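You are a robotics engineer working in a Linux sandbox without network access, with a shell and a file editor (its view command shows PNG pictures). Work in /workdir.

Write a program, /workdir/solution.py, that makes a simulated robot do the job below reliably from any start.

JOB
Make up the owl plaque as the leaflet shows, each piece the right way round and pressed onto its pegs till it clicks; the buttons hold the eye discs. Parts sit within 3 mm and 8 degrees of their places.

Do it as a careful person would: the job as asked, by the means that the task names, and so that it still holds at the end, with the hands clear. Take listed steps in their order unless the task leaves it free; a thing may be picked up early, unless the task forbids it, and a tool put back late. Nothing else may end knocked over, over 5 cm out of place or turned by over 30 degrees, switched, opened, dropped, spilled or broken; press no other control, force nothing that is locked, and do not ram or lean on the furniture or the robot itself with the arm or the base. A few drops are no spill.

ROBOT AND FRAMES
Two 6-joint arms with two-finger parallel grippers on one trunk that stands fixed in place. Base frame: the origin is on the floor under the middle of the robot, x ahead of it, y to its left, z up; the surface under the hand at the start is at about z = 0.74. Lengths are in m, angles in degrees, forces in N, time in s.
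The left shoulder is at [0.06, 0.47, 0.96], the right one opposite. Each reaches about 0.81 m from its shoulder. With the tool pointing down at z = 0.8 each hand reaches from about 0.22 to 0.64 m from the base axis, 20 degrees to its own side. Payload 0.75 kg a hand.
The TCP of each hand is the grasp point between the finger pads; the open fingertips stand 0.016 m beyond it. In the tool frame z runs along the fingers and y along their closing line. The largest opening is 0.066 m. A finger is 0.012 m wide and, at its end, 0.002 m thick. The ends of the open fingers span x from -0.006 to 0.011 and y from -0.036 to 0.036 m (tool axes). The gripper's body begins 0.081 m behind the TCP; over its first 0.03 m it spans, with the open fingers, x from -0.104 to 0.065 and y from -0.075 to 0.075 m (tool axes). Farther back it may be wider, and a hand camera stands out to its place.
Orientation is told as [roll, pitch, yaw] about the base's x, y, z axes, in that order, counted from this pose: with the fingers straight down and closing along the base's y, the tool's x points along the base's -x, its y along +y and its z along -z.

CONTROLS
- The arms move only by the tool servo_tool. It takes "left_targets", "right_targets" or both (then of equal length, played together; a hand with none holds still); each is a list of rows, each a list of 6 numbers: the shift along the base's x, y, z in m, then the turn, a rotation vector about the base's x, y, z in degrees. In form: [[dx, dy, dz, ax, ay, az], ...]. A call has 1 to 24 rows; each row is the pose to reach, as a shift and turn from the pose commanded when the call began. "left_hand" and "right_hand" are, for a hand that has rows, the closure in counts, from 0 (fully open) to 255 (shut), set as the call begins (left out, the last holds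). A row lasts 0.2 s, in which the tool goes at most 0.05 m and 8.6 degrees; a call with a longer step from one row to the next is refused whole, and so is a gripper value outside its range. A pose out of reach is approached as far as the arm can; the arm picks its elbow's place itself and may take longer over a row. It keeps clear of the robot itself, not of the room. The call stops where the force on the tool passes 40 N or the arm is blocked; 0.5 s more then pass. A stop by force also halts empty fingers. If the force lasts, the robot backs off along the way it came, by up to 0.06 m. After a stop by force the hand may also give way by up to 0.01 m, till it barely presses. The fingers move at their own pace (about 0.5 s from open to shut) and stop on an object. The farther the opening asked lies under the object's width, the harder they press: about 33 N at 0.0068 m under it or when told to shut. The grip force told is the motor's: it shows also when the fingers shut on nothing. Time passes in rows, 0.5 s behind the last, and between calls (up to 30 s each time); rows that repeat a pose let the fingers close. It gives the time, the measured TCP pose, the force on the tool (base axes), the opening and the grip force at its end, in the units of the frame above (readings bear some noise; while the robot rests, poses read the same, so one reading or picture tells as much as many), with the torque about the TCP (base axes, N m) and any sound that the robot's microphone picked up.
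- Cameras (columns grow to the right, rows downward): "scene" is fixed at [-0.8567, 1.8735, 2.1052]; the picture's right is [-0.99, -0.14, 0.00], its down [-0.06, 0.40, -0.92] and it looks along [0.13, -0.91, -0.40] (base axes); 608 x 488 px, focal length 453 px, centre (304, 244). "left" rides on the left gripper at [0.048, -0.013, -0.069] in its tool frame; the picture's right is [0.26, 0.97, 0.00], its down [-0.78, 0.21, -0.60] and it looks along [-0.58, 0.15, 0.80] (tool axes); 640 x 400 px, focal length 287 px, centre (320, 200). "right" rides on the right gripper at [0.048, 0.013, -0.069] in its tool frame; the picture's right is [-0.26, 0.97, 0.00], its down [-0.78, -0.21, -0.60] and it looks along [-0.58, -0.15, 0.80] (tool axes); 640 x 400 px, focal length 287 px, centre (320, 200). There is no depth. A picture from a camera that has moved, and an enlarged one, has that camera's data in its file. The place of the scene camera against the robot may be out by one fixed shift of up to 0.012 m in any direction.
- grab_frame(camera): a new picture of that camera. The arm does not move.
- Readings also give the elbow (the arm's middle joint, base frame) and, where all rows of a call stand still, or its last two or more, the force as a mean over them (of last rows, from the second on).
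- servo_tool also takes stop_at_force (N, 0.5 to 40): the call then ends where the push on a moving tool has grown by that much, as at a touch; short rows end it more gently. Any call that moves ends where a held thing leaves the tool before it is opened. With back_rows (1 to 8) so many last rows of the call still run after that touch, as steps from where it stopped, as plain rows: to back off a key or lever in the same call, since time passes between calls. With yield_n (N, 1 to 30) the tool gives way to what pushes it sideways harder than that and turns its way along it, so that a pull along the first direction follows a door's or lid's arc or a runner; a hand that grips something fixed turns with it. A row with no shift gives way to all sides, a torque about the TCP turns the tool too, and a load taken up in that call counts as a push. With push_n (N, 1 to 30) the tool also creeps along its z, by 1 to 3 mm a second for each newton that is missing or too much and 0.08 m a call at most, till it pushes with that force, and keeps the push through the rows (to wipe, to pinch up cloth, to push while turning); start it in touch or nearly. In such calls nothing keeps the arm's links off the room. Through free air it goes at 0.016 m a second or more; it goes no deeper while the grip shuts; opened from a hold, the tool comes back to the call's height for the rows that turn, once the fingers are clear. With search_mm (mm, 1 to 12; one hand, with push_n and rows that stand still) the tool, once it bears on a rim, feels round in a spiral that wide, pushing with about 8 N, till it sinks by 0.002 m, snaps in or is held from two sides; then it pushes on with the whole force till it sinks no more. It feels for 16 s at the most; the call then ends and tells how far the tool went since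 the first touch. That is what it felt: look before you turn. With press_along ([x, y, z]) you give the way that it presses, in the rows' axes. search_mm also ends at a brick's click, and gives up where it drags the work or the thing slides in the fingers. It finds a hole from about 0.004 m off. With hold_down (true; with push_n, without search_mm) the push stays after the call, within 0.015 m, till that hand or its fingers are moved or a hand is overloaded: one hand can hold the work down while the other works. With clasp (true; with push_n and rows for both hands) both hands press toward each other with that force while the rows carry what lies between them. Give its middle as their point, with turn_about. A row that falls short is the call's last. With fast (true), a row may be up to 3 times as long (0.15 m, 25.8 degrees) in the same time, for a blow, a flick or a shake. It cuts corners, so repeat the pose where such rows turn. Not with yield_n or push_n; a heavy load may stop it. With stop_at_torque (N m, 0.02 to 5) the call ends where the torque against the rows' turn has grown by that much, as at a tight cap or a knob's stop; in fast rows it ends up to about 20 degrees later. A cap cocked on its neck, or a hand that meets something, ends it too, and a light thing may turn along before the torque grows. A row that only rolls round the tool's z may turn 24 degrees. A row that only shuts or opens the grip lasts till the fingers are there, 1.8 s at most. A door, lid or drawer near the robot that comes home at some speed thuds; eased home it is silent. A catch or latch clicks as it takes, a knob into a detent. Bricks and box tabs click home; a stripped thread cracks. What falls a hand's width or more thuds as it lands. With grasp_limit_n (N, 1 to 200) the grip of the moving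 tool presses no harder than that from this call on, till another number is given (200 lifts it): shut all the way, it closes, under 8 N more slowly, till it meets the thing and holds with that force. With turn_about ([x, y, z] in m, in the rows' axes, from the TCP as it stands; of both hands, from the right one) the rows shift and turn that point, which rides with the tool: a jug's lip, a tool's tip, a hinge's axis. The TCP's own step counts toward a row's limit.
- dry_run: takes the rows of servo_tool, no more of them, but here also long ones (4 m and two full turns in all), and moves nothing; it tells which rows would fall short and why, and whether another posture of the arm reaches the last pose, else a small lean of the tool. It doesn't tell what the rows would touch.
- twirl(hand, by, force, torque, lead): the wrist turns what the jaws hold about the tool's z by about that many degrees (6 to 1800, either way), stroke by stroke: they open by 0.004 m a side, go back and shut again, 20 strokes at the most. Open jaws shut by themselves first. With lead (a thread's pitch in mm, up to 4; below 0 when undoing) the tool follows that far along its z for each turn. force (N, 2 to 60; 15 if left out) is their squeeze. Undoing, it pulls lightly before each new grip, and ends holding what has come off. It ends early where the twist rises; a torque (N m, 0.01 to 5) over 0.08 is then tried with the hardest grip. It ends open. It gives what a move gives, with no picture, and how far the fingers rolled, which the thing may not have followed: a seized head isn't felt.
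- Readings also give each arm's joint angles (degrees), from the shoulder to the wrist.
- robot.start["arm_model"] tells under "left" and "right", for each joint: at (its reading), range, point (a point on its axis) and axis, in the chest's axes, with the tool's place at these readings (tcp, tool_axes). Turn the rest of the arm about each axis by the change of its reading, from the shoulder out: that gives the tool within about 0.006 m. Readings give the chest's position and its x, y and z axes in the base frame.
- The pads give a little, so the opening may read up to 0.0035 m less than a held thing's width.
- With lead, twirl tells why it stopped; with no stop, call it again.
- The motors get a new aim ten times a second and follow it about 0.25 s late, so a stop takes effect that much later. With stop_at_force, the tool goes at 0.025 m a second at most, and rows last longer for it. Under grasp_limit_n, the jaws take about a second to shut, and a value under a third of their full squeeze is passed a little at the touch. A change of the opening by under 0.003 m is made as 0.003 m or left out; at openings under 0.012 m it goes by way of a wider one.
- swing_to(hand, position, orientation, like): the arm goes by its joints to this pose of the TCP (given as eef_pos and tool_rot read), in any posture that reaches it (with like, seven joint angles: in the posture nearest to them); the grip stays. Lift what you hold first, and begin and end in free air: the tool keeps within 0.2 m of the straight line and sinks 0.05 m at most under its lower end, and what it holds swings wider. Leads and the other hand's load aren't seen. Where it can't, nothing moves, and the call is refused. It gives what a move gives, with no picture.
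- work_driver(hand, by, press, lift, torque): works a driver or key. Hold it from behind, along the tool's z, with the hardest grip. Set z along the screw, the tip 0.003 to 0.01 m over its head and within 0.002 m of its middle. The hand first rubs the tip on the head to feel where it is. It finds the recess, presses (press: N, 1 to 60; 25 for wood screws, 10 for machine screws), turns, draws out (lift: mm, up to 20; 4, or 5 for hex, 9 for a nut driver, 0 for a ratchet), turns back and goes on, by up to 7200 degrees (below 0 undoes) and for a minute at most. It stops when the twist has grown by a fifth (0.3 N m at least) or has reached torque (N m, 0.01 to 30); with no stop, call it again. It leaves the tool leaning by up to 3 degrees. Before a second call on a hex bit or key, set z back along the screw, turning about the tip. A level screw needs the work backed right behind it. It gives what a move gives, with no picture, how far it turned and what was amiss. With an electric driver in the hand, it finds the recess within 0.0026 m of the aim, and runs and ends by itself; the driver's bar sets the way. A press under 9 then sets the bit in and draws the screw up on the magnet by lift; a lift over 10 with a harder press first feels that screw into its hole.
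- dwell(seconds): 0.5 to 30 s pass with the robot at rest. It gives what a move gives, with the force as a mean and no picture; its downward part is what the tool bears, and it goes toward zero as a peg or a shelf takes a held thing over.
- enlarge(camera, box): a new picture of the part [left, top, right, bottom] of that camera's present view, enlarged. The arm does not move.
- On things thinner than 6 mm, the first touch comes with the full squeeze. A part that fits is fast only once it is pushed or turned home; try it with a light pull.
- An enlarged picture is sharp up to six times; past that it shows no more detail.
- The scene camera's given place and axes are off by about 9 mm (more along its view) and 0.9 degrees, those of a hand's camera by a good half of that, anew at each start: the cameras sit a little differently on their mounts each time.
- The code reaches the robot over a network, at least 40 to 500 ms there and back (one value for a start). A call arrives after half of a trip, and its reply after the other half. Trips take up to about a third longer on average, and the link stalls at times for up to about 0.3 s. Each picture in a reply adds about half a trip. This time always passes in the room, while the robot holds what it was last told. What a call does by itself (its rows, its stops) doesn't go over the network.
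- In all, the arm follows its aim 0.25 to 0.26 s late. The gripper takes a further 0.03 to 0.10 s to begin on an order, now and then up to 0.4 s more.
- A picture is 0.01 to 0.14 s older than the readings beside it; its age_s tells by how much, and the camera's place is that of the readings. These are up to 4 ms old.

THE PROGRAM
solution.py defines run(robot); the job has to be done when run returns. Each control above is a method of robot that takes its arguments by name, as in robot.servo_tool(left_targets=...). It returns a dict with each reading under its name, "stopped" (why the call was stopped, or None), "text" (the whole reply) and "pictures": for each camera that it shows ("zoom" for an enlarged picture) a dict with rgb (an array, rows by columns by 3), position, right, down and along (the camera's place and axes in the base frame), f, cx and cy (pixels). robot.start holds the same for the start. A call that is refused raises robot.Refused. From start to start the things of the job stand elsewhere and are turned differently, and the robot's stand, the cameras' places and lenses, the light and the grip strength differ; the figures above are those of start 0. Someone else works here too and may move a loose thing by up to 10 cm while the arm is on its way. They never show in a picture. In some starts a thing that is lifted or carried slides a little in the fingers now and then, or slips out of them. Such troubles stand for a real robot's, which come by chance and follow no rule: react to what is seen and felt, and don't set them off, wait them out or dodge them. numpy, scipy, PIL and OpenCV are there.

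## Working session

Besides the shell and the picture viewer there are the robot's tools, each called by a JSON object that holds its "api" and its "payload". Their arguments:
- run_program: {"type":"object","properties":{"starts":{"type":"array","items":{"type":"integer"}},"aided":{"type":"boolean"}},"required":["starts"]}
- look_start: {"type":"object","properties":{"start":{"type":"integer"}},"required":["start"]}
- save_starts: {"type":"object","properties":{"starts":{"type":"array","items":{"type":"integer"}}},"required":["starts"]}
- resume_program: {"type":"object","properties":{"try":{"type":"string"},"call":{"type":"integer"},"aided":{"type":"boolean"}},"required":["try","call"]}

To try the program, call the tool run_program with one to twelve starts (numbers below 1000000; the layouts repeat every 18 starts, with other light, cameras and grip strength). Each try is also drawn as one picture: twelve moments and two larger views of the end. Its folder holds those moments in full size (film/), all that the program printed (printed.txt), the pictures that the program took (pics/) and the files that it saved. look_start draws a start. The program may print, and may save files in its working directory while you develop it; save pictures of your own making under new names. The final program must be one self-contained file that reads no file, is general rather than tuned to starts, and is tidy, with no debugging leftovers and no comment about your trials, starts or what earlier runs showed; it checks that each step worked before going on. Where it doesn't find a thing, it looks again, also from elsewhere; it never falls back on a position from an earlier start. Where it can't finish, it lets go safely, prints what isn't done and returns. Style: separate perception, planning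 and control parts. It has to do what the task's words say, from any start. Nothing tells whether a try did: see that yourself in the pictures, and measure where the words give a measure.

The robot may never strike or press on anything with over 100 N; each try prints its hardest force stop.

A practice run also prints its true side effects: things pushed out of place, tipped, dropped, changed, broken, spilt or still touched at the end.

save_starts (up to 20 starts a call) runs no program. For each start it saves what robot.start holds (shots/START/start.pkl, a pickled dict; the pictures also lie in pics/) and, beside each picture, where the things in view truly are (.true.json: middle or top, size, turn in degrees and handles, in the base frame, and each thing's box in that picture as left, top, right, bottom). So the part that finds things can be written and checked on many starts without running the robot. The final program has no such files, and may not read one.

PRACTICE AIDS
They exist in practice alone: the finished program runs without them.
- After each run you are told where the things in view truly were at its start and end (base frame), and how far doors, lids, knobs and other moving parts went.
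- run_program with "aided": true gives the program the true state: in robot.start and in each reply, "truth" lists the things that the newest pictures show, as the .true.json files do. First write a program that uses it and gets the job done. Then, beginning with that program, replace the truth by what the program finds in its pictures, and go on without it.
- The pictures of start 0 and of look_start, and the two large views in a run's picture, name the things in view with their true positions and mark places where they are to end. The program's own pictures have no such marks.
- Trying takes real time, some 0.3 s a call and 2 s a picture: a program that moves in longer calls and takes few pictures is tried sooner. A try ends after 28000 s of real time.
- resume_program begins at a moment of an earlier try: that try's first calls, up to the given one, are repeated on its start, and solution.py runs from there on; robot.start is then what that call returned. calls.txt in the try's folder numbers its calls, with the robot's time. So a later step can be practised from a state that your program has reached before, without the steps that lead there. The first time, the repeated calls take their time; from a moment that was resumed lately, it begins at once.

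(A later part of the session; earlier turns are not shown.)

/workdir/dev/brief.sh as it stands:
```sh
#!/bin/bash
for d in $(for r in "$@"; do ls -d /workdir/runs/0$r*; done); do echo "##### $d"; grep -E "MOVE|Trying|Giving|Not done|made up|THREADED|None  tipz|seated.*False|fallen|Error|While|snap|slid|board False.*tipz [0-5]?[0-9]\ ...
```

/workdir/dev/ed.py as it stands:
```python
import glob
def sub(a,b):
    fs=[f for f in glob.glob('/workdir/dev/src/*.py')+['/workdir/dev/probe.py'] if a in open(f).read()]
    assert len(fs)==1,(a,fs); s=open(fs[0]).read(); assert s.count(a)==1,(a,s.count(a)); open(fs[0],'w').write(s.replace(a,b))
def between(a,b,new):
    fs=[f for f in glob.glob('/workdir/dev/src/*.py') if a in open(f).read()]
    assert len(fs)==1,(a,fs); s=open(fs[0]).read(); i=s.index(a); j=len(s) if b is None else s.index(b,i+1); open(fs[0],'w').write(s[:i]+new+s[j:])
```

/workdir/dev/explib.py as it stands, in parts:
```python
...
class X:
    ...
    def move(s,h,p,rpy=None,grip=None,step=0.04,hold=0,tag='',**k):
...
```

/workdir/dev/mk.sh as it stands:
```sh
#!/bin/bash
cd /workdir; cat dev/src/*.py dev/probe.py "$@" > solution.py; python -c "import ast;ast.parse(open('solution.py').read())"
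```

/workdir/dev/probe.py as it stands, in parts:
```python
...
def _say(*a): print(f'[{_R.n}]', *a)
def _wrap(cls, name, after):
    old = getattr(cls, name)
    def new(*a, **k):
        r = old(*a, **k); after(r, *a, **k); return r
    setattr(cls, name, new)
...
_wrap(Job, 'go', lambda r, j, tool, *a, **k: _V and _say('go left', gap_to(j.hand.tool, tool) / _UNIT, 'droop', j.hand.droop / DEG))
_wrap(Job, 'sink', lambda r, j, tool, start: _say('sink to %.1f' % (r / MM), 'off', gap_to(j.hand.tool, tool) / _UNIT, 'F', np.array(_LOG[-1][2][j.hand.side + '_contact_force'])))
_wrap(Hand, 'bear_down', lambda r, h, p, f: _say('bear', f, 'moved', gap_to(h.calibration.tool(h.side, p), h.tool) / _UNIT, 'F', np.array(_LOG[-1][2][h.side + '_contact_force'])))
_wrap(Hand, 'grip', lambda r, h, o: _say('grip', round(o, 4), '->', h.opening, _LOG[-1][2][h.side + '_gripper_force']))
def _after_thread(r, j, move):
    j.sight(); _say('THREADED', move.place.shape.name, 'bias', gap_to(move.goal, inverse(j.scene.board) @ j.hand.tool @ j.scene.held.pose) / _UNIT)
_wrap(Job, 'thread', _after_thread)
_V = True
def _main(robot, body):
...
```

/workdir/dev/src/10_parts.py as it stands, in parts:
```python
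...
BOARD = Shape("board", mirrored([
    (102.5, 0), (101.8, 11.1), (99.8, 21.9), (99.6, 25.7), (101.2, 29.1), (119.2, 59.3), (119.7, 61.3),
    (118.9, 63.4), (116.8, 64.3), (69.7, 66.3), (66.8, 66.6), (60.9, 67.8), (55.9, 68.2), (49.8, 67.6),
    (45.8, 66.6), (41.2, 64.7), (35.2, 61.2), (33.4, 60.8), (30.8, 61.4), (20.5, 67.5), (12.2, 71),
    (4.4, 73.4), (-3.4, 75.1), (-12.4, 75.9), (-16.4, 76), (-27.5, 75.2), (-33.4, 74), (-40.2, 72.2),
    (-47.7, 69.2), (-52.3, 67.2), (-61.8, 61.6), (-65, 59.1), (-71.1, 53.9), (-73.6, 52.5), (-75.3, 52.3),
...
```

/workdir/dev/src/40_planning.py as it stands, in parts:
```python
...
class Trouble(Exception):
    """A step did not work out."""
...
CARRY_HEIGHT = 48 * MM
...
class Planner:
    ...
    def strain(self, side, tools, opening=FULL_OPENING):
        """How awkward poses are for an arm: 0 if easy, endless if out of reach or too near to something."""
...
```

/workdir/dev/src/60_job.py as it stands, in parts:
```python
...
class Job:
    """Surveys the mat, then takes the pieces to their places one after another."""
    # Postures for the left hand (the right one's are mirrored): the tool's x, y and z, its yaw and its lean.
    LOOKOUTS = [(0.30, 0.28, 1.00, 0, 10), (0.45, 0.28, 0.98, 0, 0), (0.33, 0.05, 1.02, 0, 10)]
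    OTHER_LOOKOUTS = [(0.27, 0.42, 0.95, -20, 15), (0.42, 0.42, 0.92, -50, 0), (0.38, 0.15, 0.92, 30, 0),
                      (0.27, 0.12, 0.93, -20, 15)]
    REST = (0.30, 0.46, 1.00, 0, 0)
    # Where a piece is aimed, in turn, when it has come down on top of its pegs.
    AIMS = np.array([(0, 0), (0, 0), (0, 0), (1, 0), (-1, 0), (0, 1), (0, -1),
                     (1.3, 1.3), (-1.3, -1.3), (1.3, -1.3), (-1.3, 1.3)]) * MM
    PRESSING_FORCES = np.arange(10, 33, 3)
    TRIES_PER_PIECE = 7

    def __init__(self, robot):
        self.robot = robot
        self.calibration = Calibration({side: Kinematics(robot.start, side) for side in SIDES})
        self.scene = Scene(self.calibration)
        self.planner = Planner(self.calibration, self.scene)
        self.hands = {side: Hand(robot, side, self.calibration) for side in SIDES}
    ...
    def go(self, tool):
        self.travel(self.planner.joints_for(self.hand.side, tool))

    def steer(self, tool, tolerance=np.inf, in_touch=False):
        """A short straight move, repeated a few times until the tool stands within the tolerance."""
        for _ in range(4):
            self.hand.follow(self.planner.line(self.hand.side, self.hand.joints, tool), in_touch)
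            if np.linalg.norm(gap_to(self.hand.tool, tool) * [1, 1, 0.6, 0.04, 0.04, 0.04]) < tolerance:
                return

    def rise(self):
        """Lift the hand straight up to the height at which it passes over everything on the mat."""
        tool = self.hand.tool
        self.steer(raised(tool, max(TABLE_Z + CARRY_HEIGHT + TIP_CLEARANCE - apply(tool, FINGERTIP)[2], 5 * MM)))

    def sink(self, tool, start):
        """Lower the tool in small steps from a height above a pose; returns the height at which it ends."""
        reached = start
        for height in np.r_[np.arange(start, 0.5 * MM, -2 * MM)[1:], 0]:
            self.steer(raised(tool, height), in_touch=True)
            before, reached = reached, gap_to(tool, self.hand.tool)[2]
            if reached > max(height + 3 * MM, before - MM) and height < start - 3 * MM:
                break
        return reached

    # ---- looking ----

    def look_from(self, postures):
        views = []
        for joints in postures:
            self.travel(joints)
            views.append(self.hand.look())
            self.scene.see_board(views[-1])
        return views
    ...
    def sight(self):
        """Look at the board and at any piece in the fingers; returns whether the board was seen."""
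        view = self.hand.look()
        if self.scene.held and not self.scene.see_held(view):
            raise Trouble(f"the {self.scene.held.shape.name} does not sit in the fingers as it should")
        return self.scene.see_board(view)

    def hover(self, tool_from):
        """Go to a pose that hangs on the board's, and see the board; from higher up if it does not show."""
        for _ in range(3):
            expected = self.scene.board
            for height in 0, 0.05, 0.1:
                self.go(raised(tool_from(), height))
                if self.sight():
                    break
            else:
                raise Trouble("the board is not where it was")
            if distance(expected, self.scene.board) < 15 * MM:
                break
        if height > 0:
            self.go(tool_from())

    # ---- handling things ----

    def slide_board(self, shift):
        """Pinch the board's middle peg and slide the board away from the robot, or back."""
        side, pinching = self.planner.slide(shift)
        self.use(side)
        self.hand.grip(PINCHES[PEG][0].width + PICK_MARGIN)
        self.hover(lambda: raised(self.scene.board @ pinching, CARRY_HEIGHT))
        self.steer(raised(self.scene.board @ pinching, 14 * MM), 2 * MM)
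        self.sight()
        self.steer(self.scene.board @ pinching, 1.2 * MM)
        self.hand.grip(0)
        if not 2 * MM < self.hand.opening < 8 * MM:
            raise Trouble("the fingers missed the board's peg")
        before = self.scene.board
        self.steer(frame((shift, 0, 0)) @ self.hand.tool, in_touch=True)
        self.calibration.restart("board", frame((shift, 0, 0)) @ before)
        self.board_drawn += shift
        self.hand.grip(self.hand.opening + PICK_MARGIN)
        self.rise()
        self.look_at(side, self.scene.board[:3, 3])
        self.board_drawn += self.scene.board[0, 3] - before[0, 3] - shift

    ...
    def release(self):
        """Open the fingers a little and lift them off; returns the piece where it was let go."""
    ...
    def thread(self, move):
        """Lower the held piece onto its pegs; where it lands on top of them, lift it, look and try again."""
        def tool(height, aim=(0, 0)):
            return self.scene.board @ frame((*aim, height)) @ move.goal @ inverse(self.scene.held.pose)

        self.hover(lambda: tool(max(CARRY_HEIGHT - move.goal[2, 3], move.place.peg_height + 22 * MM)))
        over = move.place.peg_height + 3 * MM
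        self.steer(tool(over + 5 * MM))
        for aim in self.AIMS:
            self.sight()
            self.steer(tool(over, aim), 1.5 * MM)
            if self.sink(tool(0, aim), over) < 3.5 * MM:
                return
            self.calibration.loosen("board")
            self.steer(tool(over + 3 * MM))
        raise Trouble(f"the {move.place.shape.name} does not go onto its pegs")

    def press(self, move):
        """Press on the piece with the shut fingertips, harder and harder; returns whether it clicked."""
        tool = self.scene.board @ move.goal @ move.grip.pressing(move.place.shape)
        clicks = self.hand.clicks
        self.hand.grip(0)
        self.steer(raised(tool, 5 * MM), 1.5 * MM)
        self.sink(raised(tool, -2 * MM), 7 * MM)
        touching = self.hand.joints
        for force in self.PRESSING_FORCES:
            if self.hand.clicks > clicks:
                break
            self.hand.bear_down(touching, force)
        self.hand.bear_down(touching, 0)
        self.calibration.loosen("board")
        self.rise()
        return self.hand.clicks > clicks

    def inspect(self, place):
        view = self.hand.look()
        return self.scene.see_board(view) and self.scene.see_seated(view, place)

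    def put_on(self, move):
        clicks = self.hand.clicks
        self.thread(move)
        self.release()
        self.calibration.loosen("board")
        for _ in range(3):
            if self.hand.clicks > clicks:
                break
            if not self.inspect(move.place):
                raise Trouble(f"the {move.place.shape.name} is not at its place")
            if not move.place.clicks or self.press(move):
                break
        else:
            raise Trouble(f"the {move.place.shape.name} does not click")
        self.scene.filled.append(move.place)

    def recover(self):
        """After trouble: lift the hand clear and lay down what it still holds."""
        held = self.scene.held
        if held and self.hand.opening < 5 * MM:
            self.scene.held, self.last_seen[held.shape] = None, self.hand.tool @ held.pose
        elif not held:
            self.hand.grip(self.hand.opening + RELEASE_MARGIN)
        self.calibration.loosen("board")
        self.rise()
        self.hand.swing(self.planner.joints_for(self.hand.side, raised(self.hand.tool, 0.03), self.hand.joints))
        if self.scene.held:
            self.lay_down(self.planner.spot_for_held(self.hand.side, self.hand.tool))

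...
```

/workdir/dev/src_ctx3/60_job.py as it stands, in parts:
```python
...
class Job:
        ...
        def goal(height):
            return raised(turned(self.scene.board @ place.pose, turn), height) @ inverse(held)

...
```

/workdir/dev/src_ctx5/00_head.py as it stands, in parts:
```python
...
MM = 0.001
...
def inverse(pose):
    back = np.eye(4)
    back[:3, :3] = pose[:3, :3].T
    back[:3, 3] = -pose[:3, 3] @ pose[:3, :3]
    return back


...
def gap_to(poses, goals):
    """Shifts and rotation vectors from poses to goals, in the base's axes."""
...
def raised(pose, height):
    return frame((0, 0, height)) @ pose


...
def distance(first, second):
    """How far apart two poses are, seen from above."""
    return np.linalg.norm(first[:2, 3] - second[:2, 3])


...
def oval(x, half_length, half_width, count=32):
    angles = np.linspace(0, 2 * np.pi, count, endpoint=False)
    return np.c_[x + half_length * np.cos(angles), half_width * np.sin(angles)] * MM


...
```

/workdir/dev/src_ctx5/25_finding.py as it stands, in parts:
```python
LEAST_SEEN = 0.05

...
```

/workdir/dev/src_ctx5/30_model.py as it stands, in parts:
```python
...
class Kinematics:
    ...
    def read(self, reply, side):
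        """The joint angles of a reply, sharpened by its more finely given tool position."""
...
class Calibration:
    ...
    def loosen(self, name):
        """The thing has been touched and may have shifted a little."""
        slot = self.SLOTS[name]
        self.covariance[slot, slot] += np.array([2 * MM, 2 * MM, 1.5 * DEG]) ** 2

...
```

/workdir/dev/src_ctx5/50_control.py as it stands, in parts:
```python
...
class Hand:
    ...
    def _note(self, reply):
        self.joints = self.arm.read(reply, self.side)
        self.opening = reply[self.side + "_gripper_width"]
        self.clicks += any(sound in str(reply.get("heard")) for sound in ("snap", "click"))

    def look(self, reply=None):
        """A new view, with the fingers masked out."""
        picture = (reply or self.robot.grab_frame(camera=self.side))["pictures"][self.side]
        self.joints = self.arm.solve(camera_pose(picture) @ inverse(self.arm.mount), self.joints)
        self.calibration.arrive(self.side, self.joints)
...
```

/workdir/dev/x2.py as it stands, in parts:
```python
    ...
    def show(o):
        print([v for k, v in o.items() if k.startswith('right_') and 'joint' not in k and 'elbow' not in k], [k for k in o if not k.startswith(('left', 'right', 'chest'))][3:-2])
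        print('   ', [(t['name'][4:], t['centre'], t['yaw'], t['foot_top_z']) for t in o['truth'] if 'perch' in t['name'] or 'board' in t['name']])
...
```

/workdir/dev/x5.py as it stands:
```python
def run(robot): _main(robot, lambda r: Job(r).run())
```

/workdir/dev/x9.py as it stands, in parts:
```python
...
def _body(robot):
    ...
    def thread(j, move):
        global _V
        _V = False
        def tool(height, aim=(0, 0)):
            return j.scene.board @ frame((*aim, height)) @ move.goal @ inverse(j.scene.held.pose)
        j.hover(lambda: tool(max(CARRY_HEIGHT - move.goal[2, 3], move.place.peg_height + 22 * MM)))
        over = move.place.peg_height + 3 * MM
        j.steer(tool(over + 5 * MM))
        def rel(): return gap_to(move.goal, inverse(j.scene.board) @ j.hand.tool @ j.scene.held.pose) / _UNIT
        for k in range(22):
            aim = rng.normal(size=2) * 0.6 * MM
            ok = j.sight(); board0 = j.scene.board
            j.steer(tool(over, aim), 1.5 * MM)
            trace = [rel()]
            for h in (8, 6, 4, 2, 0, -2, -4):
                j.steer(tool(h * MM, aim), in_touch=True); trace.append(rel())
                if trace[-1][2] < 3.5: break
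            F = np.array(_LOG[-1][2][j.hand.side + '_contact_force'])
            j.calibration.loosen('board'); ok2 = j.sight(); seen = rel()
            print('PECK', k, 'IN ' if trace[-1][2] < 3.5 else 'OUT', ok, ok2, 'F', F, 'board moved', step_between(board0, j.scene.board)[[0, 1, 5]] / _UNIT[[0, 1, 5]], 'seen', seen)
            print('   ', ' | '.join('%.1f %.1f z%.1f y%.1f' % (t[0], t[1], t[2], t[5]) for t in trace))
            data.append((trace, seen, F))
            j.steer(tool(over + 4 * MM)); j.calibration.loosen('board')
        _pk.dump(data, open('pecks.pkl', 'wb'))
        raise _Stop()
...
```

```bash
cd /workdir; cat > /tmp/e4.py <<'E'
exec(open('/workdir/dev/ed.py').read())
sub("LEAST_SEEN = 0.05","LEAST_SEEN = 0.02")
between('''    def sink(self, tool, start):''','''    # ---- looking''','''    def sink(self, tool, start, lead=3 * MM):
        """Lower the tool step by step to a pose, or till it sticks `lead` above its aim; returns its height."""
        reached = start
        for height in np.r_[np.arange(start, 0.5 * MM, -2 * MM)[1:], 0]:
            self.steer(raised(tool, height), in_touch=True)
            before, reached = reached, gap_to(tool, self.hand.tool)[2]
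            if reached > max(height + lead, before - MM) and height < start - 3 * MM:
                break
        return reached

''')
between('''    def hover(self, tool_from):''','''    # ---- handling things''','''    def hover(self, tool_from):
        """Go to a pose that hangs on the board's, and see the board; from higher up if it does not show."""
        for _ in range(3):
            expected = self.scene.board
            for height in 0, 0.05, 0.1:
                self.go(raised(tool_from(), height))
                if self.sight():
                    break
            else:
                raise Trouble("the board is not where it was")
            if distance(expected, self.scene.board) < 15 * MM:
                if height > 0:
                    self.go(tool_from())
                return
            self.rise()
            if not np.isfinite(self.planner.strain(self.hand.side, tool_from(), self.hand.opening)):
                break
        raise Trouble("the board has been moved")

''')
between('''        self.hover(lambda: tool(max(CARRY''','''    def press(self''','''        over = move.place.peg_height + 3 * MM
        for count, aim in enumerate(self.AIMS):
            if count % 4 == 0:
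                self.hover(lambda: tool(max(CARRY_HEIGHT - move.goal[2, 3], over + 19 * MM)))
            self.hover(lambda: tool(over + 4 * MM))
            self.steer(tool(over, aim), 1.5 * MM)
            if self.sink(tool(-2 * MM, aim), over + 2 * MM, lead=6.5 * MM) < 6 * MM:
                return
            self.calibration.loosen("board")
            self.steer(tool(over + 4 * MM))
        raise Trouble(f"the {move.place.shape.name} does not go onto its pegs")

''')
between('''    AIMS = np.array(''','''    PRESSING_FORCES''','''    AIMS = np.vstack([np.zeros((2, 2)), oval(0, 0.7, 0.7, 4), np.zeros((2, 2)), oval(0, 1.2, 1.2, 8)])
''')
between('''    def put_on(self, move):''','''    def recover(self''','''    def put_on(self, move):
        """Thread the held piece onto its pegs and press it home."""
        place, clicks = move.place, self.hand.clicks
        self.thread(move)
        self.release()
        self.calibration.loosen("board")
        for _ in range(2):
            if self.hand.clicks > clicks:
                break
            if not self.inspect(place):
                raise Trouble(f"the {place.shape.name} is not at its place")
            if not place.clicks:
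                break
            self.press(move)
        else:
            if self.hand.clicks == clicks:
                print(f"The {place.shape.name} has had the full push, though no click was heard.")
        self.scene.filled.append(place)

''')
sub('''harder and harder; returns whether it clicked."""''','''harder and harder till it clicks."""''')
sub('''        self.rise()
        return self.hand.clicks > clicks
''','''        self.rise()
''')
sub('''        self.clicks += any(sound in str(reply.get("heard")) for sound in ("snap", "click"))

    def look(self, reply=None):
        """A new view, with the fingers masked out."""
        picture = (reply or self.robot.grab_frame(camera=self.side))["pictures"][self.side]
''','''        self._listen(reply)

    def _listen(self, reply):
        self.clicks += any(sound in str(reply.get("heard")) for sound in ("snap", "click"))

    def look(self, reply=None):
        """A new view, with the fingers masked out."""
        reply = reply or self.robot.grab_frame(camera=self.side)
        self._listen(reply)
        picture = reply["pictures"][self.side]
''')
sub('''def _after_thread(r, j, move):
    j.sight(); _say('THREADED', move.place.shape.name, 'bias', gap_to(move.goal, inverse(j.scene.board) @ j.hand.tool @ j.scene.held.pose) / _UNIT)
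''','''def _after_thread(r, j, move):
    _say('THREADED', move.place.shape.name, 'bias', gap_to(move.goal, inverse(j.scene.board) @ j.hand.tool @ j.scene.held.pose) / _UNIT)
_wrap(Job, 'slide_board', lambda r, j, s: _say('SLID BOARD', s, j.board_drawn))
''')
sub("_wrap(Job, 'sink', lambda r, j, tool, start:","_wrap(Job, 'sink', lambda r, j, tool, start, **k:")
sub("_V = True","_V = False")
E
python /tmp/e4.py; sed -i 's/|fallen|/|fallen|SLID|full push|/; s/sink to (\[5-9\]|/sink to ([6-9]|/' dev/brief.sh; cat dev/brief.sh; dev/mk.sh dev/x5.py; rm -rf dev/src_run29; cp -r dev/src dev/src_run29
```

```text
#!/bin/bash
for d in $(for r in "$@"; do ls -d /workdir/runs/0$r*; done); do echo "##### $d"; grep -E "MOVE|Trying|Giving|Not done|made up|THREADED|None  tipz|seated.*False|fallen|SLID|full push|Error|While|snap|slid|board False.*tipz [0-5]?[0-9]\.|sink to ([6-9]|[1-9][0-9])\." $d/printed.txt | awk '/sink to/{printf "x"; next} /heard/{printf "(snap)"; next} {print substr($0,1,170)}'; done
```

{"api": "run_program", "payload": {"starts": [0,1,2,5,6,7,8,9,10,11,14,15]}}

```text
start 0: the program ran to its end; ended at 843 s after 659 calls; force stops 0; side effects: none; picture: runs/029_start0/film.png
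truly, at the start (base frame, m): owl back board middle [0.296, 0.022, 0.753], turned -99.0 degrees; eye disc middle [0.454, 0.223, 0.745], turned -84.0 degrees; eye disc middle [0.427, -0.113, 0.745], turned 11.0 degrees; owl belly middle [0.337, 0.201, 0.745], turned -84.0 degrees; owl wing middle [0.443, 0.307, 0.745], turned -127.0 degrees; owl wing middle [0.34, -0.178, 0.745], turned 76.0 degrees; eye button middle [0.428, -0.336, 0.745], turned -80.0 degrees; eye button middle [0.326, -0.109, 0.745], turned 138.0 degrees; owl leaflet middle [0.622, 0.053, 0.873], turned -89.0 degrees
truly, at the end (base frame, m): owl back board middle [0.285, 0.04, 0.753], turned -95.0 degrees; eye disc middle [0.343, 0.066, 0.754], turned -135.0 degrees; eye disc middle [0.338, 0.004, 0.754], turned 64.0 degrees; owl belly middle [0.247, 0.043, 0.755], turned -95.0 degrees; owl beak middle [0.303, 0.038, 0.755], turned -94.0 degrees; owl wing middle [0.259, 0.093, 0.755], turned -95.0 degrees; eye button middle [0.342, 0.066, 0.765], turned -60.0 degrees; ribbon reel middle [0.338, 0.585, 0.749], turned -110.0 degrees; pink mailer right inner wall middle [0.215, 0.626, 0.741], turned to 0.0 degrees (shut 90.0, open 0.0); pink mailer right wall top middle [0.215, 0.66, 0.741], turned to 0.0 degrees (shut 90.0, open 0.0); pink mailer right back ear middle [0.304, 0.704, 0.741], turned to 0.0 degrees (shut 90.0, open 0.0); pink mailer right outer wall middle [0.215, 0.695, 0.741], turned to -0.0 degrees (shut 90.0, open 0.0); pink mailer right lid wing middle [0.395, 0.715, 0.741], turned to 0.0 degrees (shut 90.0, open 0.0); pink mailer right front ear middle [0.126, 0.704, 0.741], turned to -0.0 degrees (shut 90.0, open 0.0); brass reel pin middle [0.383, -0.779, 0.777], turned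 90.0 degrees; large cotton reel middle [0.303, -0.795, 0.761], turned 90.0 degrees
truly, parts that move: pink mailer right inner wall turns from 90 (shut) to 0 (open) degrees: 0 at the start, 0 to 0 on the way, 0 at the end; pink mailer right wall top turns from 90 (shut) to 0 (open) degrees: 0 at the start, 0 to 0 on the way, 0 at the end; pink mailer right back ear turns from 90 (shut) to 0 (open) degrees: 0 at the start, 0 to 0 on the way, 0 at the end; pink mailer right outer wall turns from 90 (shut) to 0 (open) degrees: -0 at the start, -0 to -0 on the way, -0 at the end; pink mailer right lid wing turns from 90 (shut) to 0 (open) degrees: 0 at the start, 0 to 0 on the way, 0 at the end; pink mailer right front ear turns from 90 (shut) to 0 (open) degrees: -0 at the start, -0 to -0 on the way, -0 at the end; pink mailer back wall turns from 90 (shut) to 0 (open) degrees: -0 at the start, -0 to -0 on the way, -0 at the end
r 0.92 tipz 54.8
[585] piece eye button (0.4361 -0.3346 0.7400 yaw 25.3 tilt 0.0) seen 0.85 agr 0.91 tipz 17.1
[589] piece eye button (0.4364 -0.3343 0.7400 yaw 25.0 tilt 0.0) seen 0.85 agr 0.91 tipz 2.9
[590] grip 0 -> 0.0245 32.9
[593] held True [ 2.19 -0.25  0.29 -0.09 -0.54  0.  ] 
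[593] board True (0.2769 0.0387 0.7400 yaw -5.6 tilt 0.0) seen 0.23 agr 0.98 tipz 48.7
[595] held True [ 2.2  -0.25  0.29 -0.1  -0.54  0.  ] 
[595] board True (0.2769 0.0387 0.7400 yaw -5.5 tilt 0.0) seen 0.23 agr 0.97 tipz 38.2
[603] sink to 1.6 off [-0.92 -1.57 -1.56 -0.18  0.07  0.15] F [1.2 2.5 6.4]
[603] THREADED eye button bias [ 0.77  1.73 -0.45  0.19 -0.06 -0.15]
  [604] servo_tool stopped=None ['heard: snap']
[604] grip 0.0335 -> 0.0335 0.0
[605] === MOVE eye button right tilt 16 rock 0.0 cost 0.85  clock 779.8
[607] grip 0.04 -> 0.0406 0.1
[608] piece eye button (0.3311 -0.1085 0.7400 yaw 53.9 tilt 0.0) seen 0.97 agr 0.97 tipz 53.7
[610] piece eye button (0.3311 -0.1082 0.7400 yaw 56.0 tilt 0.0) seen 0.96 agr 0.89 tipz 19.4
[613] piece eye button (0.3312 -0.1082 0.7400 yaw 53.7 tilt 0.0) seen 1.00 agr 0.80 tipz 3.9
[614] grip 0 -> 0.0248 33.0
[618] held True [-0.13 -0.16 -0.06  0.13  0.14  0.  ] 
[618] board True (0.2771 0.0401 0.7400 yaw -5.5 tilt 0.0) seen 0.27 agr 0.97 tipz 51.6
[620] held True [-0.09 -0.2  -0.02 -0.01 -0.02  0.  ] 
[620] board True (0.2771 0.0402 0.7400 yaw -5.5 tilt 0.0) seen 0.22 agr 0.97 tipz 37.5
[626] sink to 9.2 off [-0.68 -1.77 -9.19 -0.44  0.3   0.01] F [-3.9 -6.7 10.5]
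[629] held True [-0.09 -0.21 -0.02 -0.02 -0.02 -0.  ] 
[629] board True (0.2769 0.0405 0.7400 yaw -5.5 tilt 0.0) seen 0.24 agr 0.96 tipz 36.9
[635] sink to 9.1 off [-1.22 -2.61 -9.09 -0.61  0.33  0.09] F [-0.1  0.3  9.5]
[638] held True [-0.08 -0.22  0.01 -0.06 -0.18  0.  ] 
[638] board True (0.2773 0.0412 0.7400 yaw -5.4 tilt 0.0) seen 0.24 agr 0.97 tipz 37.2
[645] sink to 3.4 off [-0.63 -2.14 -3.39 -0.43  0.18 -0.13] F [2.2 4.1 6.4]
[645] THREADED eye button bias [ 1.16  2.34  1.44  0.44 -0.14  0.13]
[646] grip 0.0338 -> 0.0338 0.2
[648] board True (0.2798 0.0427 0.7400 yaw -4.8 tilt 0.0) seen 0.23 agr 0.98 tipz 49.8
[648] seated eye button True
[649] grip 0 -> 0.0 26.1
[654] sink to 4.2 off [-0.6  -0.77 -4.17 -0.19  0.08 -0.13] F [1.  0.2 4.9]
  [655] servo_tool stopped=None ['heard: snap']
[655] bear 10 moved [-0.18 -0.27 -1.51 -0.07  0.    0.07] F [ 0.9  2.7 14.5]
[656] bear 0 moved [-0.26 -0.37 -1.12 -0.16  0.05  0.08] F [-3.8 -6.7  2.6]
The owl plaque is made up.

start 1: the program ran to its end; ended at 730 s after 507 calls; force stops 0; side effects: none; picture: runs/029_start1/film.png
truly, at the start (base frame, m): owl back board middle [0.323, 0.164, 0.753], turned 71.0 degrees; eye disc middle [0.311, 0.374, 0.745], turned 169.0 degrees; eye disc middle [0.33, -0.052, 0.745], turned 157.0 degrees; owl perch middle [0.252, -0.238, 0.745], turned 155.0 degrees; owl beak middle [0.487, 0.159, 0.745], turned 35.0 degrees; owl wing middle [0.469, 0.361, 0.745], turned 103.0 degrees; owl wing middle [0.382, -0.215, 0.745], turned -136.0 degrees; eye button middle [0.541, -0.208, 0.745], turned -35.0 degrees; eye button middle [0.406, 0.021, 0.745], turned -129.0 degrees; owl leaflet middle [0.632, 0.052, 0.873], turned -90.0 degrees
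truly, at the end (base frame, m): owl back board middle [0.327, 0.155, 0.753], turned 72.0 degrees; eye disc middle [0.285, 0.202, 0.754], turned 146.0 degrees; eye disc middle [0.266, 0.143, 0.754], turned 18.0 degrees; owl perch middle [0.421, 0.124, 0.755], turned -108.0 degrees; owl belly middle [0.364, 0.143, 0.755], turned 72.0 degrees; owl wing middle [0.372, 0.194, 0.755], turned 71.0 degrees; owl wing middle [0.34, 0.097, 0.755], turned 72.0 degrees; eye button middle [0.266, 0.143, 0.765], turned 27.0 degrees; eye button middle [0.285, 0.202, 0.765], turned -104.0 degrees; bead box middle [0.188, 0.585, 0.749], turned -82.0 degrees; ribbon reel middle [0.338, 0.635, 0.749], turned -110.0 degrees; pink mailer right inner wall middle [0.215, 0.676, 0.741], turned to 0.0 degrees (shut 90.0, open 0.0); brass reel pin middle [0.383, -0.729, 0.777], turned 90.0 degrees; pink mailer right wall top middle [0.215, 0.71, 0.741], turned to 0.0 degrees (shut 90.0, open 0.0); large cotton reel middle [0.303, -0.745, 0.761], turned 90.0 degrees; large cotton reel middle [0.218, -0.75, 0.761], turned 90.0 degrees
truly, parts that move: pink mailer right inner wall turns from 90 (shut) to 0 (open) degrees: 0 at the start, 0 to 0 on the way, 0 at the end; pink mailer right wall top turns from 90 (shut) to 0 (open) degrees: 0 at the start, 0 to 0 on the way, 0 at the end; pink mailer right back ear turns from 90 (shut) to 0 (open) degrees: 0 at the start, 0 to 0 on the way, 0 at the end; pink mailer right outer wall turns from 90 (shut) to 0 (open) degrees: -0 at the start, -0 to -0 on the way, -0 at the end; pink mailer right lid wing turns from 90 (shut) to 0 (open) degrees: 0 at the start, 0 to 0 on the way, 0 at the end; pink mailer right front ear turns from 90 (shut) to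 0 (open) degrees: -0 at the start, -0 to -0 on the way, -0 at the end
.7400 yaw -62.5 tilt 0.0) seen 0.96 agr 0.92 tipz 2.2
[437] grip 0 -> 0.0248 29.0
[440] held True [-0.55  0.32 -0.05  0.14 -0.22 -0.  ] 
[440] board True (0.3361 0.1543 0.7400 yaw 162.8 tilt 0.0) seen 0.16 agr 0.94 tipz 55.4
[442] held True [-0.52  0.31 -0.05  0.15 -0.32 -0.  ] 
[442] board True (0.3361 0.1543 0.7400 yaw 162.8 tilt 0.0) seen 0.17 agr 0.96 tipz 35.4
  [452] servo_tool stopped=None ['heard: snap']
[452] sink to 2.2 off [-0.78  0.57 -2.15  0.17  0.41  0.25] F [-1.8  1.3  9.2]
[452] THREADED eye button bias [-1.06  0.32  0.14  0.04  0.45 -0.25]
[453] grip 0.0338 -> 0.0338 0.1
[454] === MOVE eye button right tilt 8 rock 0.0 cost 2.42 RELAY (0.2600 -0.0100 0.7400 yaw 0.0 tilt 0.0) clock 647.0
[457] grip 0.04 -> 0.0403 0.1
[458] piece eye button (0.5449 -0.2024 0.7400 yaw 8.4 tilt 0.0) seen 0.78 agr 0.91 tipz 43.1
[459] === MOVE eye button right tilt 8 rock 0.0 cost 2.32 RELAY (0.2600 -0.0100 0.7400 yaw 0.0 tilt 0.0) clock 660.3
[461] grip 0.04 -> 0.0403 0.2
[462] piece eye button (0.5447 -0.2026 0.7400 yaw -85.0 tilt 0.0) seen 0.73 agr 0.89 tipz 52.7
[466] piece eye button (0.5447 -0.2028 0.7400 yaw -86.4 tilt 0.0) seen 0.74 agr 0.92 tipz 17.7
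[468] piece eye button (0.5444 -0.2029 0.7400 yaw -86.4 tilt 0.0) seen 0.73 agr 0.88 tipz 2.2
[469] grip 0 -> 0.0251 29.0
[472] held True [ 0.71 -0.17 -0.02  0.34  0.52  0.  ] 
[472] board True (0.3351 0.1533 0.7400 yaw 162.5 tilt 0.0) seen 0.08 agr 0.96 tipz 53.7
[476] sink to 0.1 off [-1.4   0.41 -0.09 -0.11 -0.2  -0.04] F [-5.4 -8.1  4. ]
[477] grip 0.0341 -> 0.034 0.1
[478] === MOVE eye button left tilt 0 rock 0.0 cost 0.10  clock 687.8
[483] grip 0.04 -> 0.0398 0.1
[484] piece eye button (0.2586 -0.0098 0.7400 yaw -9.4 tilt 0.0) seen 1.00 agr 0.93 tipz 44.7
[486] piece eye button (0.2596 -0.0103 0.7400 yaw -12.4 tilt 0.0) seen 0.97 agr 0.89 tipz 15.8
[491] piece eye button (0.2599 -0.0104 0.7400 yaw -12.7 tilt 0.0) seen 0.86 agr 0.86 tipz 1.6
[492] grip 0 -> 0.0248 29.3
[495] held True [ 0.47  0.3   0.09 -0.09 -0.3   0.  ] 
[495] board True (0.3350 0.1539 0.7400 yaw 162.7 tilt 0.0) seen 0.16 agr 0.98 tipz 53.5
[497] held True [ 0.48  0.26  0.11 -0.12 -0.39 -0.  ] 
[497] board True (0.3351 0.1539 0.7400 yaw 162.7 tilt 0.0) seen 0.18 agr 0.95 tipz 34.0
  [504] servo_tool stopped=None ['heard: snap']
[504] sink to 1.6 off [-0.35  1.08 -1.62  0.02  0.08  0.04] F [-0.6  2.3  9.2]
[504] THREADED eye button bias [-0.68  0.93 -0.39 -0.01  0.08 -0.04]
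[505] grip 0.0338 -> 0.0338 0.1
The owl plaque is made up.

start 2: the program ran to its end; ended at 760 s after 618 calls; force stops 0; side effects: none; picture: runs/029_start2/film.png
truly, at the start (base frame, m): owl back board middle [0.339, -0.013, 0.753], turned 80.0 degrees; eye disc middle [0.464, 0.265, 0.745], turned -163.0 degrees; eye disc middle [0.517, -0.161, 0.745], turned 105.0 degrees; owl perch middle [0.373, -0.247, 0.745], turned -121.0 degrees; owl belly middle [0.449, 0.152, 0.745], turned -166.0 degrees; owl beak middle [0.33, 0.166, 0.745], turned 173.0 degrees; owl wing middle [0.551, 0.213, 0.745], turned 177.0 degrees; owl wing middle [0.357, -0.349, 0.745], turned -82.0 degrees; eye button middle [0.644, -0.285, 0.745], turned -162.0 degrees; owl leaflet middle [0.682, -0.03, 0.873], turned -90.0 degrees; bead box middle [0.238, 0.485, 0.749], turned -82.0 degrees; ribbon reel middle [0.388, 0.535, 0.749], turned -110.0 degrees
truly, at the end (base frame, m): owl back board middle [0.353, -0.012, 0.753], turned 81.0 degrees; eye disc middle [0.304, 0.027, 0.754], turned 149.0 degrees; eye disc middle [0.294, -0.034, 0.754], turned 137.0 degrees; owl perch middle [0.45, -0.027, 0.755], turned 81.0 degrees; owl belly middle [0.391, -0.017, 0.755], turned 81.0 degrees; owl beak middle [0.335, -0.009, 0.755], turned 80.0 degrees; owl wing middle [0.391, 0.034, 0.755], turned 81.0 degrees; owl wing middle [0.375, -0.067, 0.755], turned 81.0 degrees; bead box middle [0.238, 0.485, 0.749], turned -82.0 degrees; ribbon reel middle [0.388, 0.535, 0.749], turned -110.0 degrees; pink mailer right inner wall middle [0.266, 0.576, 0.741], turned to 0.0 degrees (shut 90.0, open 0.0); pink mailer right wall top middle [0.266, 0.61, 0.741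], turned to 0.0 degrees (shut 90.0, open 0.0); pink mailer right outer wall middle [0.266, 0.645, 0.741], turned to -0.0 degrees (shut 90.0, open 0.0); pink mailer right back ear middle [0.355, 0.654, 0.741], turned to 0.0 degrees (shut 90.0, open 0.0); pink mailer right front ear middle [0.176, 0.654, 0.741], turned to -0.0 degrees (shut 90.0, open 0.0); pink mailer right lid wing middle [0.446, 0.665, 0.741], turned to 0.0 degrees (shut 90.0, open 0.0)
truly, parts that move: pink mailer right inner wall turns from 90 (shut) to 0 (open) degrees: 0 at the start, 0 to 0 on the way, 0 at the end; pink mailer right wall top turns from 90 (shut) to 0 (open) degrees: 0 at the start, 0 to 0 on the way, 0 at the end; pink mailer right outer wall turns from 90 (shut) to 0 (open) degrees: -0 at the start, -0 to -0 on the way, -0 at the end; pink mailer right back ear turns from 90 (shut) to 0 (open) degrees: 0 at the start, 0 to 0 on the way, 0 at the end; pink mailer right front ear turns from 90 (shut) to 0 (open) degrees: -0 at the start, -0 to -0 on the way, -0 at the end; pink mailer right lid wing turns from 90 (shut) to 0 (open) degrees: 0 at the start, 0 to 0 on the way, 0 at the end
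.35 -0.19  0.31  0.12  0.  ] 
[536] board True (0.3526 -0.0200 0.7400 yaw 171.3 tilt 0.0) seen 0.19 agr 0.98 tipz 39.9
[543] sink to 3.5 off [ 0.25 -0.71 -3.45 -0.24 -0.04 -0.17] F [-0.5 -0.2  6.6]
[543] THREADED eye button bias [ 0.4  -0.72  1.48 -0.23 -0.08  0.17]
[544] grip 0.034 -> 0.0339 0.0
[546] board True (0.3528 -0.0197 0.7400 yaw 171.1 tilt 0.0) seen 0.20 agr 0.97 tipz 47.4
[546] seated eye button True
[547] grip 0 -> 0.0 25.2
[552] sink to 4.5 off [-0.43 -1.67 -4.46 -0.23  0.09  0.24] F [-6.3 -8.4  6.9]
  [553] servo_tool stopped=None ['heard: snap']
[553] bear 10 moved [-0.1  -0.18 -1.28 -0.08  0.08 -0.04] F [ 2.   0.4 11.8]
[554] bear 0 moved [-0.   -0.05 -0.97  0.    0.18 -0.15] F [-0.5 -0.2  4.7]
[555] === MOVE eye button right tilt 24 rock 0.0 cost 2.09  clock 688.0
[558] grip 0.04 -> 0.0402 0.1
[559] piece eye button (0.6340 -0.2923 0.7400 yaw -120.5 tilt 0.0) seen 1.00 agr 0.95 tipz 53.6
[561] piece eye button (0.6338 -0.2921 0.7400 yaw -117.4 tilt 0.0) seen 1.00 agr 0.93 tipz 19.2
[566] piece eye button (0.6337 -0.2924 0.7400 yaw -119.7 tilt 0.0) seen 1.00 agr 0.84 tipz 3.3
[567] grip 0 -> 0.025 31.8
[571] held True [ 1.02 -0.35 -0.11  0.24  0.1   0.  ] 
[571] board True (0.3529 -0.0188 0.7400 yaw 170.8 tilt 0.0) seen 0.26 agr 0.97 tipz 53.5
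[573] held True [ 1.01 -0.34 -0.1   0.27  0.15  0.  ] 
[573] board True (0.3532 -0.0186 0.7400 yaw 170.8 tilt 0.0) seen 0.23 agr 0.97 tipz 37.3
[579] sink to 8.8 off [-0.55 -1.78 -8.76 -0.31 -0.07  0.33] F [-4.3 -7.8 10.8]
[582] held True [ 1.01 -0.35 -0.1   0.26  0.16  0.  ] 
[582] board True (0.3532 -0.0187 0.7400 yaw 170.8 tilt 0.0) seen 0.23 agr 0.96 tipz 35.8
[591] sink to 8.6 off [-0.95 -2.04 -8.62 -0.58  0.23 -0.01] F [-1.1 -1.   7.7]
[594] held True [ 1.02 -0.35 -0.09  0.26  0.15  0.  ] 
[594] board True (0.3533 -0.0189 0.7400 yaw 170.8 tilt 0.0) seen 0.24 agr 0.97 tipz 37.5
[604] sink to 2.7 off [-0.75 -1.48 -2.72 -0.34  0.21  0.06] F [-0.9 -1.8  3.4]
[604] THREADED eye button bias [ 0.15 -1.7   0.7  -0.36  0.15 -0.06]
[605] grip 0.034 -> 0.0339 0.1
[607] board True (0.3543 -0.0175 0.7400 yaw 170.2 tilt 0.0) seen 0.30 agr 0.97 tipz 50.2
[607] seated eye button True
[608] grip 0 -> 0.0 25.5
[613] sink to 4.1 off [-0.34 -0.67 -4.09 -0.2   0.05  0.09] F [-5.2 -8.3  6.4]
  [614] servo_tool stopped=None ['heard: snap']
[614] bear 10 moved [ 0.01  0.19 -1.4  -0.05 -0.    0.01] F [-3.7 -4.6 10.2]
[615] bear 0 moved [ 0.11  0.21 -1.17  0.03  0.08 -0.11] F [-0.2 -1.7  3.6]
The owl plaque is made up.

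start 5: the program ran to its end; ended at 984 s after 609 calls; force stops 0; side effects: none; picture: runs/029_start5/film.png
truly, at the start (base frame, m): owl back board middle [0.318, 0.04, 0.753], turned -79.0 degrees; eye disc middle [0.411, 0.242, 0.745], turned -142.0 degrees; eye disc middle [0.237, -0.146, 0.745], turned 124.0 degrees; owl perch middle [0.331, -0.201, 0.745], turned -66.0 degrees; owl belly middle [0.307, 0.261, 0.745], turned -59.0 degrees; owl beak middle [0.487, 0.271, 0.745], turned 92.0 degrees; owl wing middle [0.388, 0.354, 0.745], turned 84.0 degrees; owl wing middle [0.495, -0.22, 0.745], turned 8.0 degrees; eye button middle [0.245, -0.242, 0.745], turned 41.0 degrees; eye button middle [0.48, -0.06, 0.745], turned 134.0 degrees; owl leaflet middle [0.619, 0.086, 0.873], turned -92.0 degrees; ribbon reel middle [0.338, 0.585, 0.749], turned -110.0 degrees
truly, at the end (base frame, m): owl back board middle [0.327, 0.037, 0.753], turned -80.0 degrees; eye disc middle [0.375, 0.077, 0.754], turned -177.0 degrees; owl belly middle [0.289, 0.031, 0.755], turned -80.0 degrees; owl beak middle [0.344, 0.041, 0.755], turned -80.0 degrees; owl wing middle [0.288, 0.082, 0.755], turned -80.0 degrees; owl wing middle [0.306, -0.018, 0.755], turned -80.0 degrees; eye button middle [0.375, 0.078, 0.765], turned -150.0 degrees; ribbon reel middle [0.338, 0.585, 0.749], turned -110.0 degrees; pink mailer right inner wall middle [0.215, 0.626, 0.741], turned to 0.0 degrees (shut 90.0, open 0.0); pink mailer right wall top middle [0.215, 0.66, 0.741], turned to 0.0 degrees (shut 90.0, open 0.0); pink mailer right back ear middle [0.304, 0.704, 0.741], turned to 0.0 degrees (shut 90.0, open 0.0); pink mailer right outer wall middle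 [0.215, 0.695, 0.741], turned to -0.0 degrees (shut 90.0, open 0.0); pink mailer right lid wing middle [0.395, 0.715, 0.741], turned to 0.0 degrees (shut 90.0, open 0.0); pink mailer right front ear middle [0.126, 0.704, 0.741], turned to -0.0 degrees (shut 90.0, open 0.0); brass reel pin middle [0.383, -0.779, 0.777], turned 90.0 degrees; large cotton reel middle [0.303, -0.795, 0.761], turned 90.0 degrees
truly, parts that move: pink mailer right inner wall turns from 90 (shut) to 0 (open) degrees: 0 at the start, 0 to 0 on the way, 0 at the end; pink mailer right wall top turns from 90 (shut) to 0 (open) degrees: 0 at the start, 0 to 0 on the way, 0 at the end; pink mailer right back ear turns from 90 (shut) to 0 (open) degrees: 0 at the start, 0 to 0 on the way, 0 at the end; pink mailer right outer wall turns from 90 (shut) to 0 (open) degrees: -0 at the start, -0 to -0 on the way, -0 at the end; pink mailer right lid wing turns from 90 (shut) to 0 (open) degrees: 0 at the start, 0 to 0 on the way, 0 at the end; pink mailer right front ear turns from 90 (shut) to 0 (open) degrees: -0 at the start, -0 to -0 on the way, -0 at the end; pink mailer back wall turns from 90 (shut) to 0 (open) degrees: -0 at the start, -0 to -0 on the way, -0 at the end
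7  0.1   0.29] F [ -6.5 -10.5   4.5]
  [528] servo_tool stopped=None ['heard: snap']
[528] bear 10 moved [-0.09 -0.28 -1.4  -0.13  0.06 -0.01] F [-2.7 -6.4 11. ]
[529] bear 0 moved [-0.09 -0.27 -1.2  -0.12  0.06 -0.01] F [1.3 4.  3.6]
[530] === MOVE eye button right tilt 24 rock 0.0 cost 2.07  clock 870.7
[532] grip 0.04 -> 0.04 0.1
[533] piece eye button (0.4819 -0.0664 0.7400 yaw -165.6 tilt 0.0) seen 0.77 agr 0.68 tipz 54.6
[536] piece eye button (0.4819 -0.0664 0.7400 yaw -165.7 tilt 0.0) seen 0.99 agr 0.69 tipz 20.0
[538] piece eye button (0.4817 -0.0664 0.7400 yaw -165.6 tilt 0.0) seen 1.00 agr 0.72 tipz 5.6
[539] grip 0 -> 0.0247 33.1
[544] held True [-0.29 -0.42 -0.16  0.3   0.28 -0.  ] 
[544] board True (0.3229 0.0323 0.7400 yaw 9.2 tilt 0.0) seen 0.32 agr 0.98 tipz 53.2
[546] held True [-0.27 -0.46 -0.15  0.18  0.22 -0.  ] 
[546] board True (0.3230 0.0325 0.7400 yaw 9.2 tilt 0.0) seen 0.31 agr 0.97 tipz 39.3
[553] sink to 8.6 off [-1.15 -2.49 -8.63 -0.7   0.03  0.31] F [-3.3 -4.9  6.2]
[556] held True [-0.28 -0.45 -0.15  0.2   0.26 -0.  ] 
[556] board True (0.3230 0.0327 0.7400 yaw 9.3 tilt 0.0) seen 0.31 agr 0.98 tipz 38.3
[563] sink to 8.6 off [-1.85 -2.15 -8.62 -0.76  0.26  0.33] F [2.4 1.5 9. ]
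[566] held True [-0.27 -0.47 -0.14  0.16  0.21 -0.  ] 
[566] board True (0.3231 0.0329 0.7400 yaw 9.3 tilt 0.0) seen 0.31 agr 0.97 tipz 36.3
[574] sink to 8.7 off [-2.28 -2.52 -8.69 -0.55  0.4   0.06] F [ 0.1 -0.8  6.7]
[577] held True [-0.27 -0.47 -0.13  0.13  0.2  -0.  ] 
[577] board True (0.3233 0.0328 0.7400 yaw 9.3 tilt 0.0) seen 0.31 agr 0.97 tipz 38.3
[584] sink to 8.9 off [-1.24 -1.54 -8.91 -0.55  0.51  0.05] F [-6.3 -8.5  3.9]
[587] held True [-0.27 -0.44 -0.14  0.28  0.23 -0.  ] 
[587] board True (0.3233 0.0328 0.7400 yaw 9.3 tilt 0.0) seen 0.31 agr 0.98 tipz 53.2
[589] held True [-0.27 -0.47 -0.13  0.18  0.2  -0.  ] 
[589] board True (0.3234 0.0329 0.7400 yaw 9.3 tilt 0.0) seen 0.31 agr 0.97 tipz 43.6
[596] sink to 3.1 off [ 0.23 -0.59 -3.12 -0.1   0.06 -0.03] F [-3.5 -4.9  4.7]
[596] THREADED eye button bias [-0.81  0.65  1.13  0.09 -0.07  0.03]
[597] grip 0.0337 -> 0.0337 0.1
[599] board True (0.3236 0.0325 0.7400 yaw 9.3 tilt 0.0) seen 0.31 agr 0.97 tipz 46.5
[599] seated eye button True
[600] grip 0 -> 0.0 25.8
  [604] servo_tool stopped=None ['heard: snap']
[605] sink to 3.4 off [-0.3  -1.19 -3.44 -0.28 -0.05 -0.07] F [-6.3 -8.8  3.4]
[606] bear 0 moved [-0.04 -0.01  0.1  -0.18 -0.04  0.19] F [-1.1 -2.6  2.8]
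The owl plaque is made up.

start 6: the program ran to its end; ended at 750 s after 678 calls; force stops 0; side effects: none; picture: runs/029_start6/film.png
truly, at the start (base frame, m): owl back board middle [0.495, -0.12, 0.753], turned -82.0 degrees; eye disc middle [0.603, 0.198, 0.745], turned -33.0 degrees; eye disc middle [0.515, -0.314, 0.745], turned -113.0 degrees; owl perch middle [0.38, -0.294, 0.745], turned 131.0 degrees; owl belly middle [0.477, 0.186, 0.745], turned 9.0 degrees; owl beak middle [0.415, 0.055, 0.745], turned -64.0 degrees; owl wing middle [0.349, 0.175, 0.745], turned 10.0 degrees; owl wing middle [0.407, -0.404, 0.745], turned -134.0 degrees; eye button middle [0.584, -0.317, 0.745], turned -118.0 degrees; eye button middle [0.607, -0.419, 0.745], turned 151.0 degrees; bead box middle [0.288, 0.385, 0.749], turned -82.0 degrees
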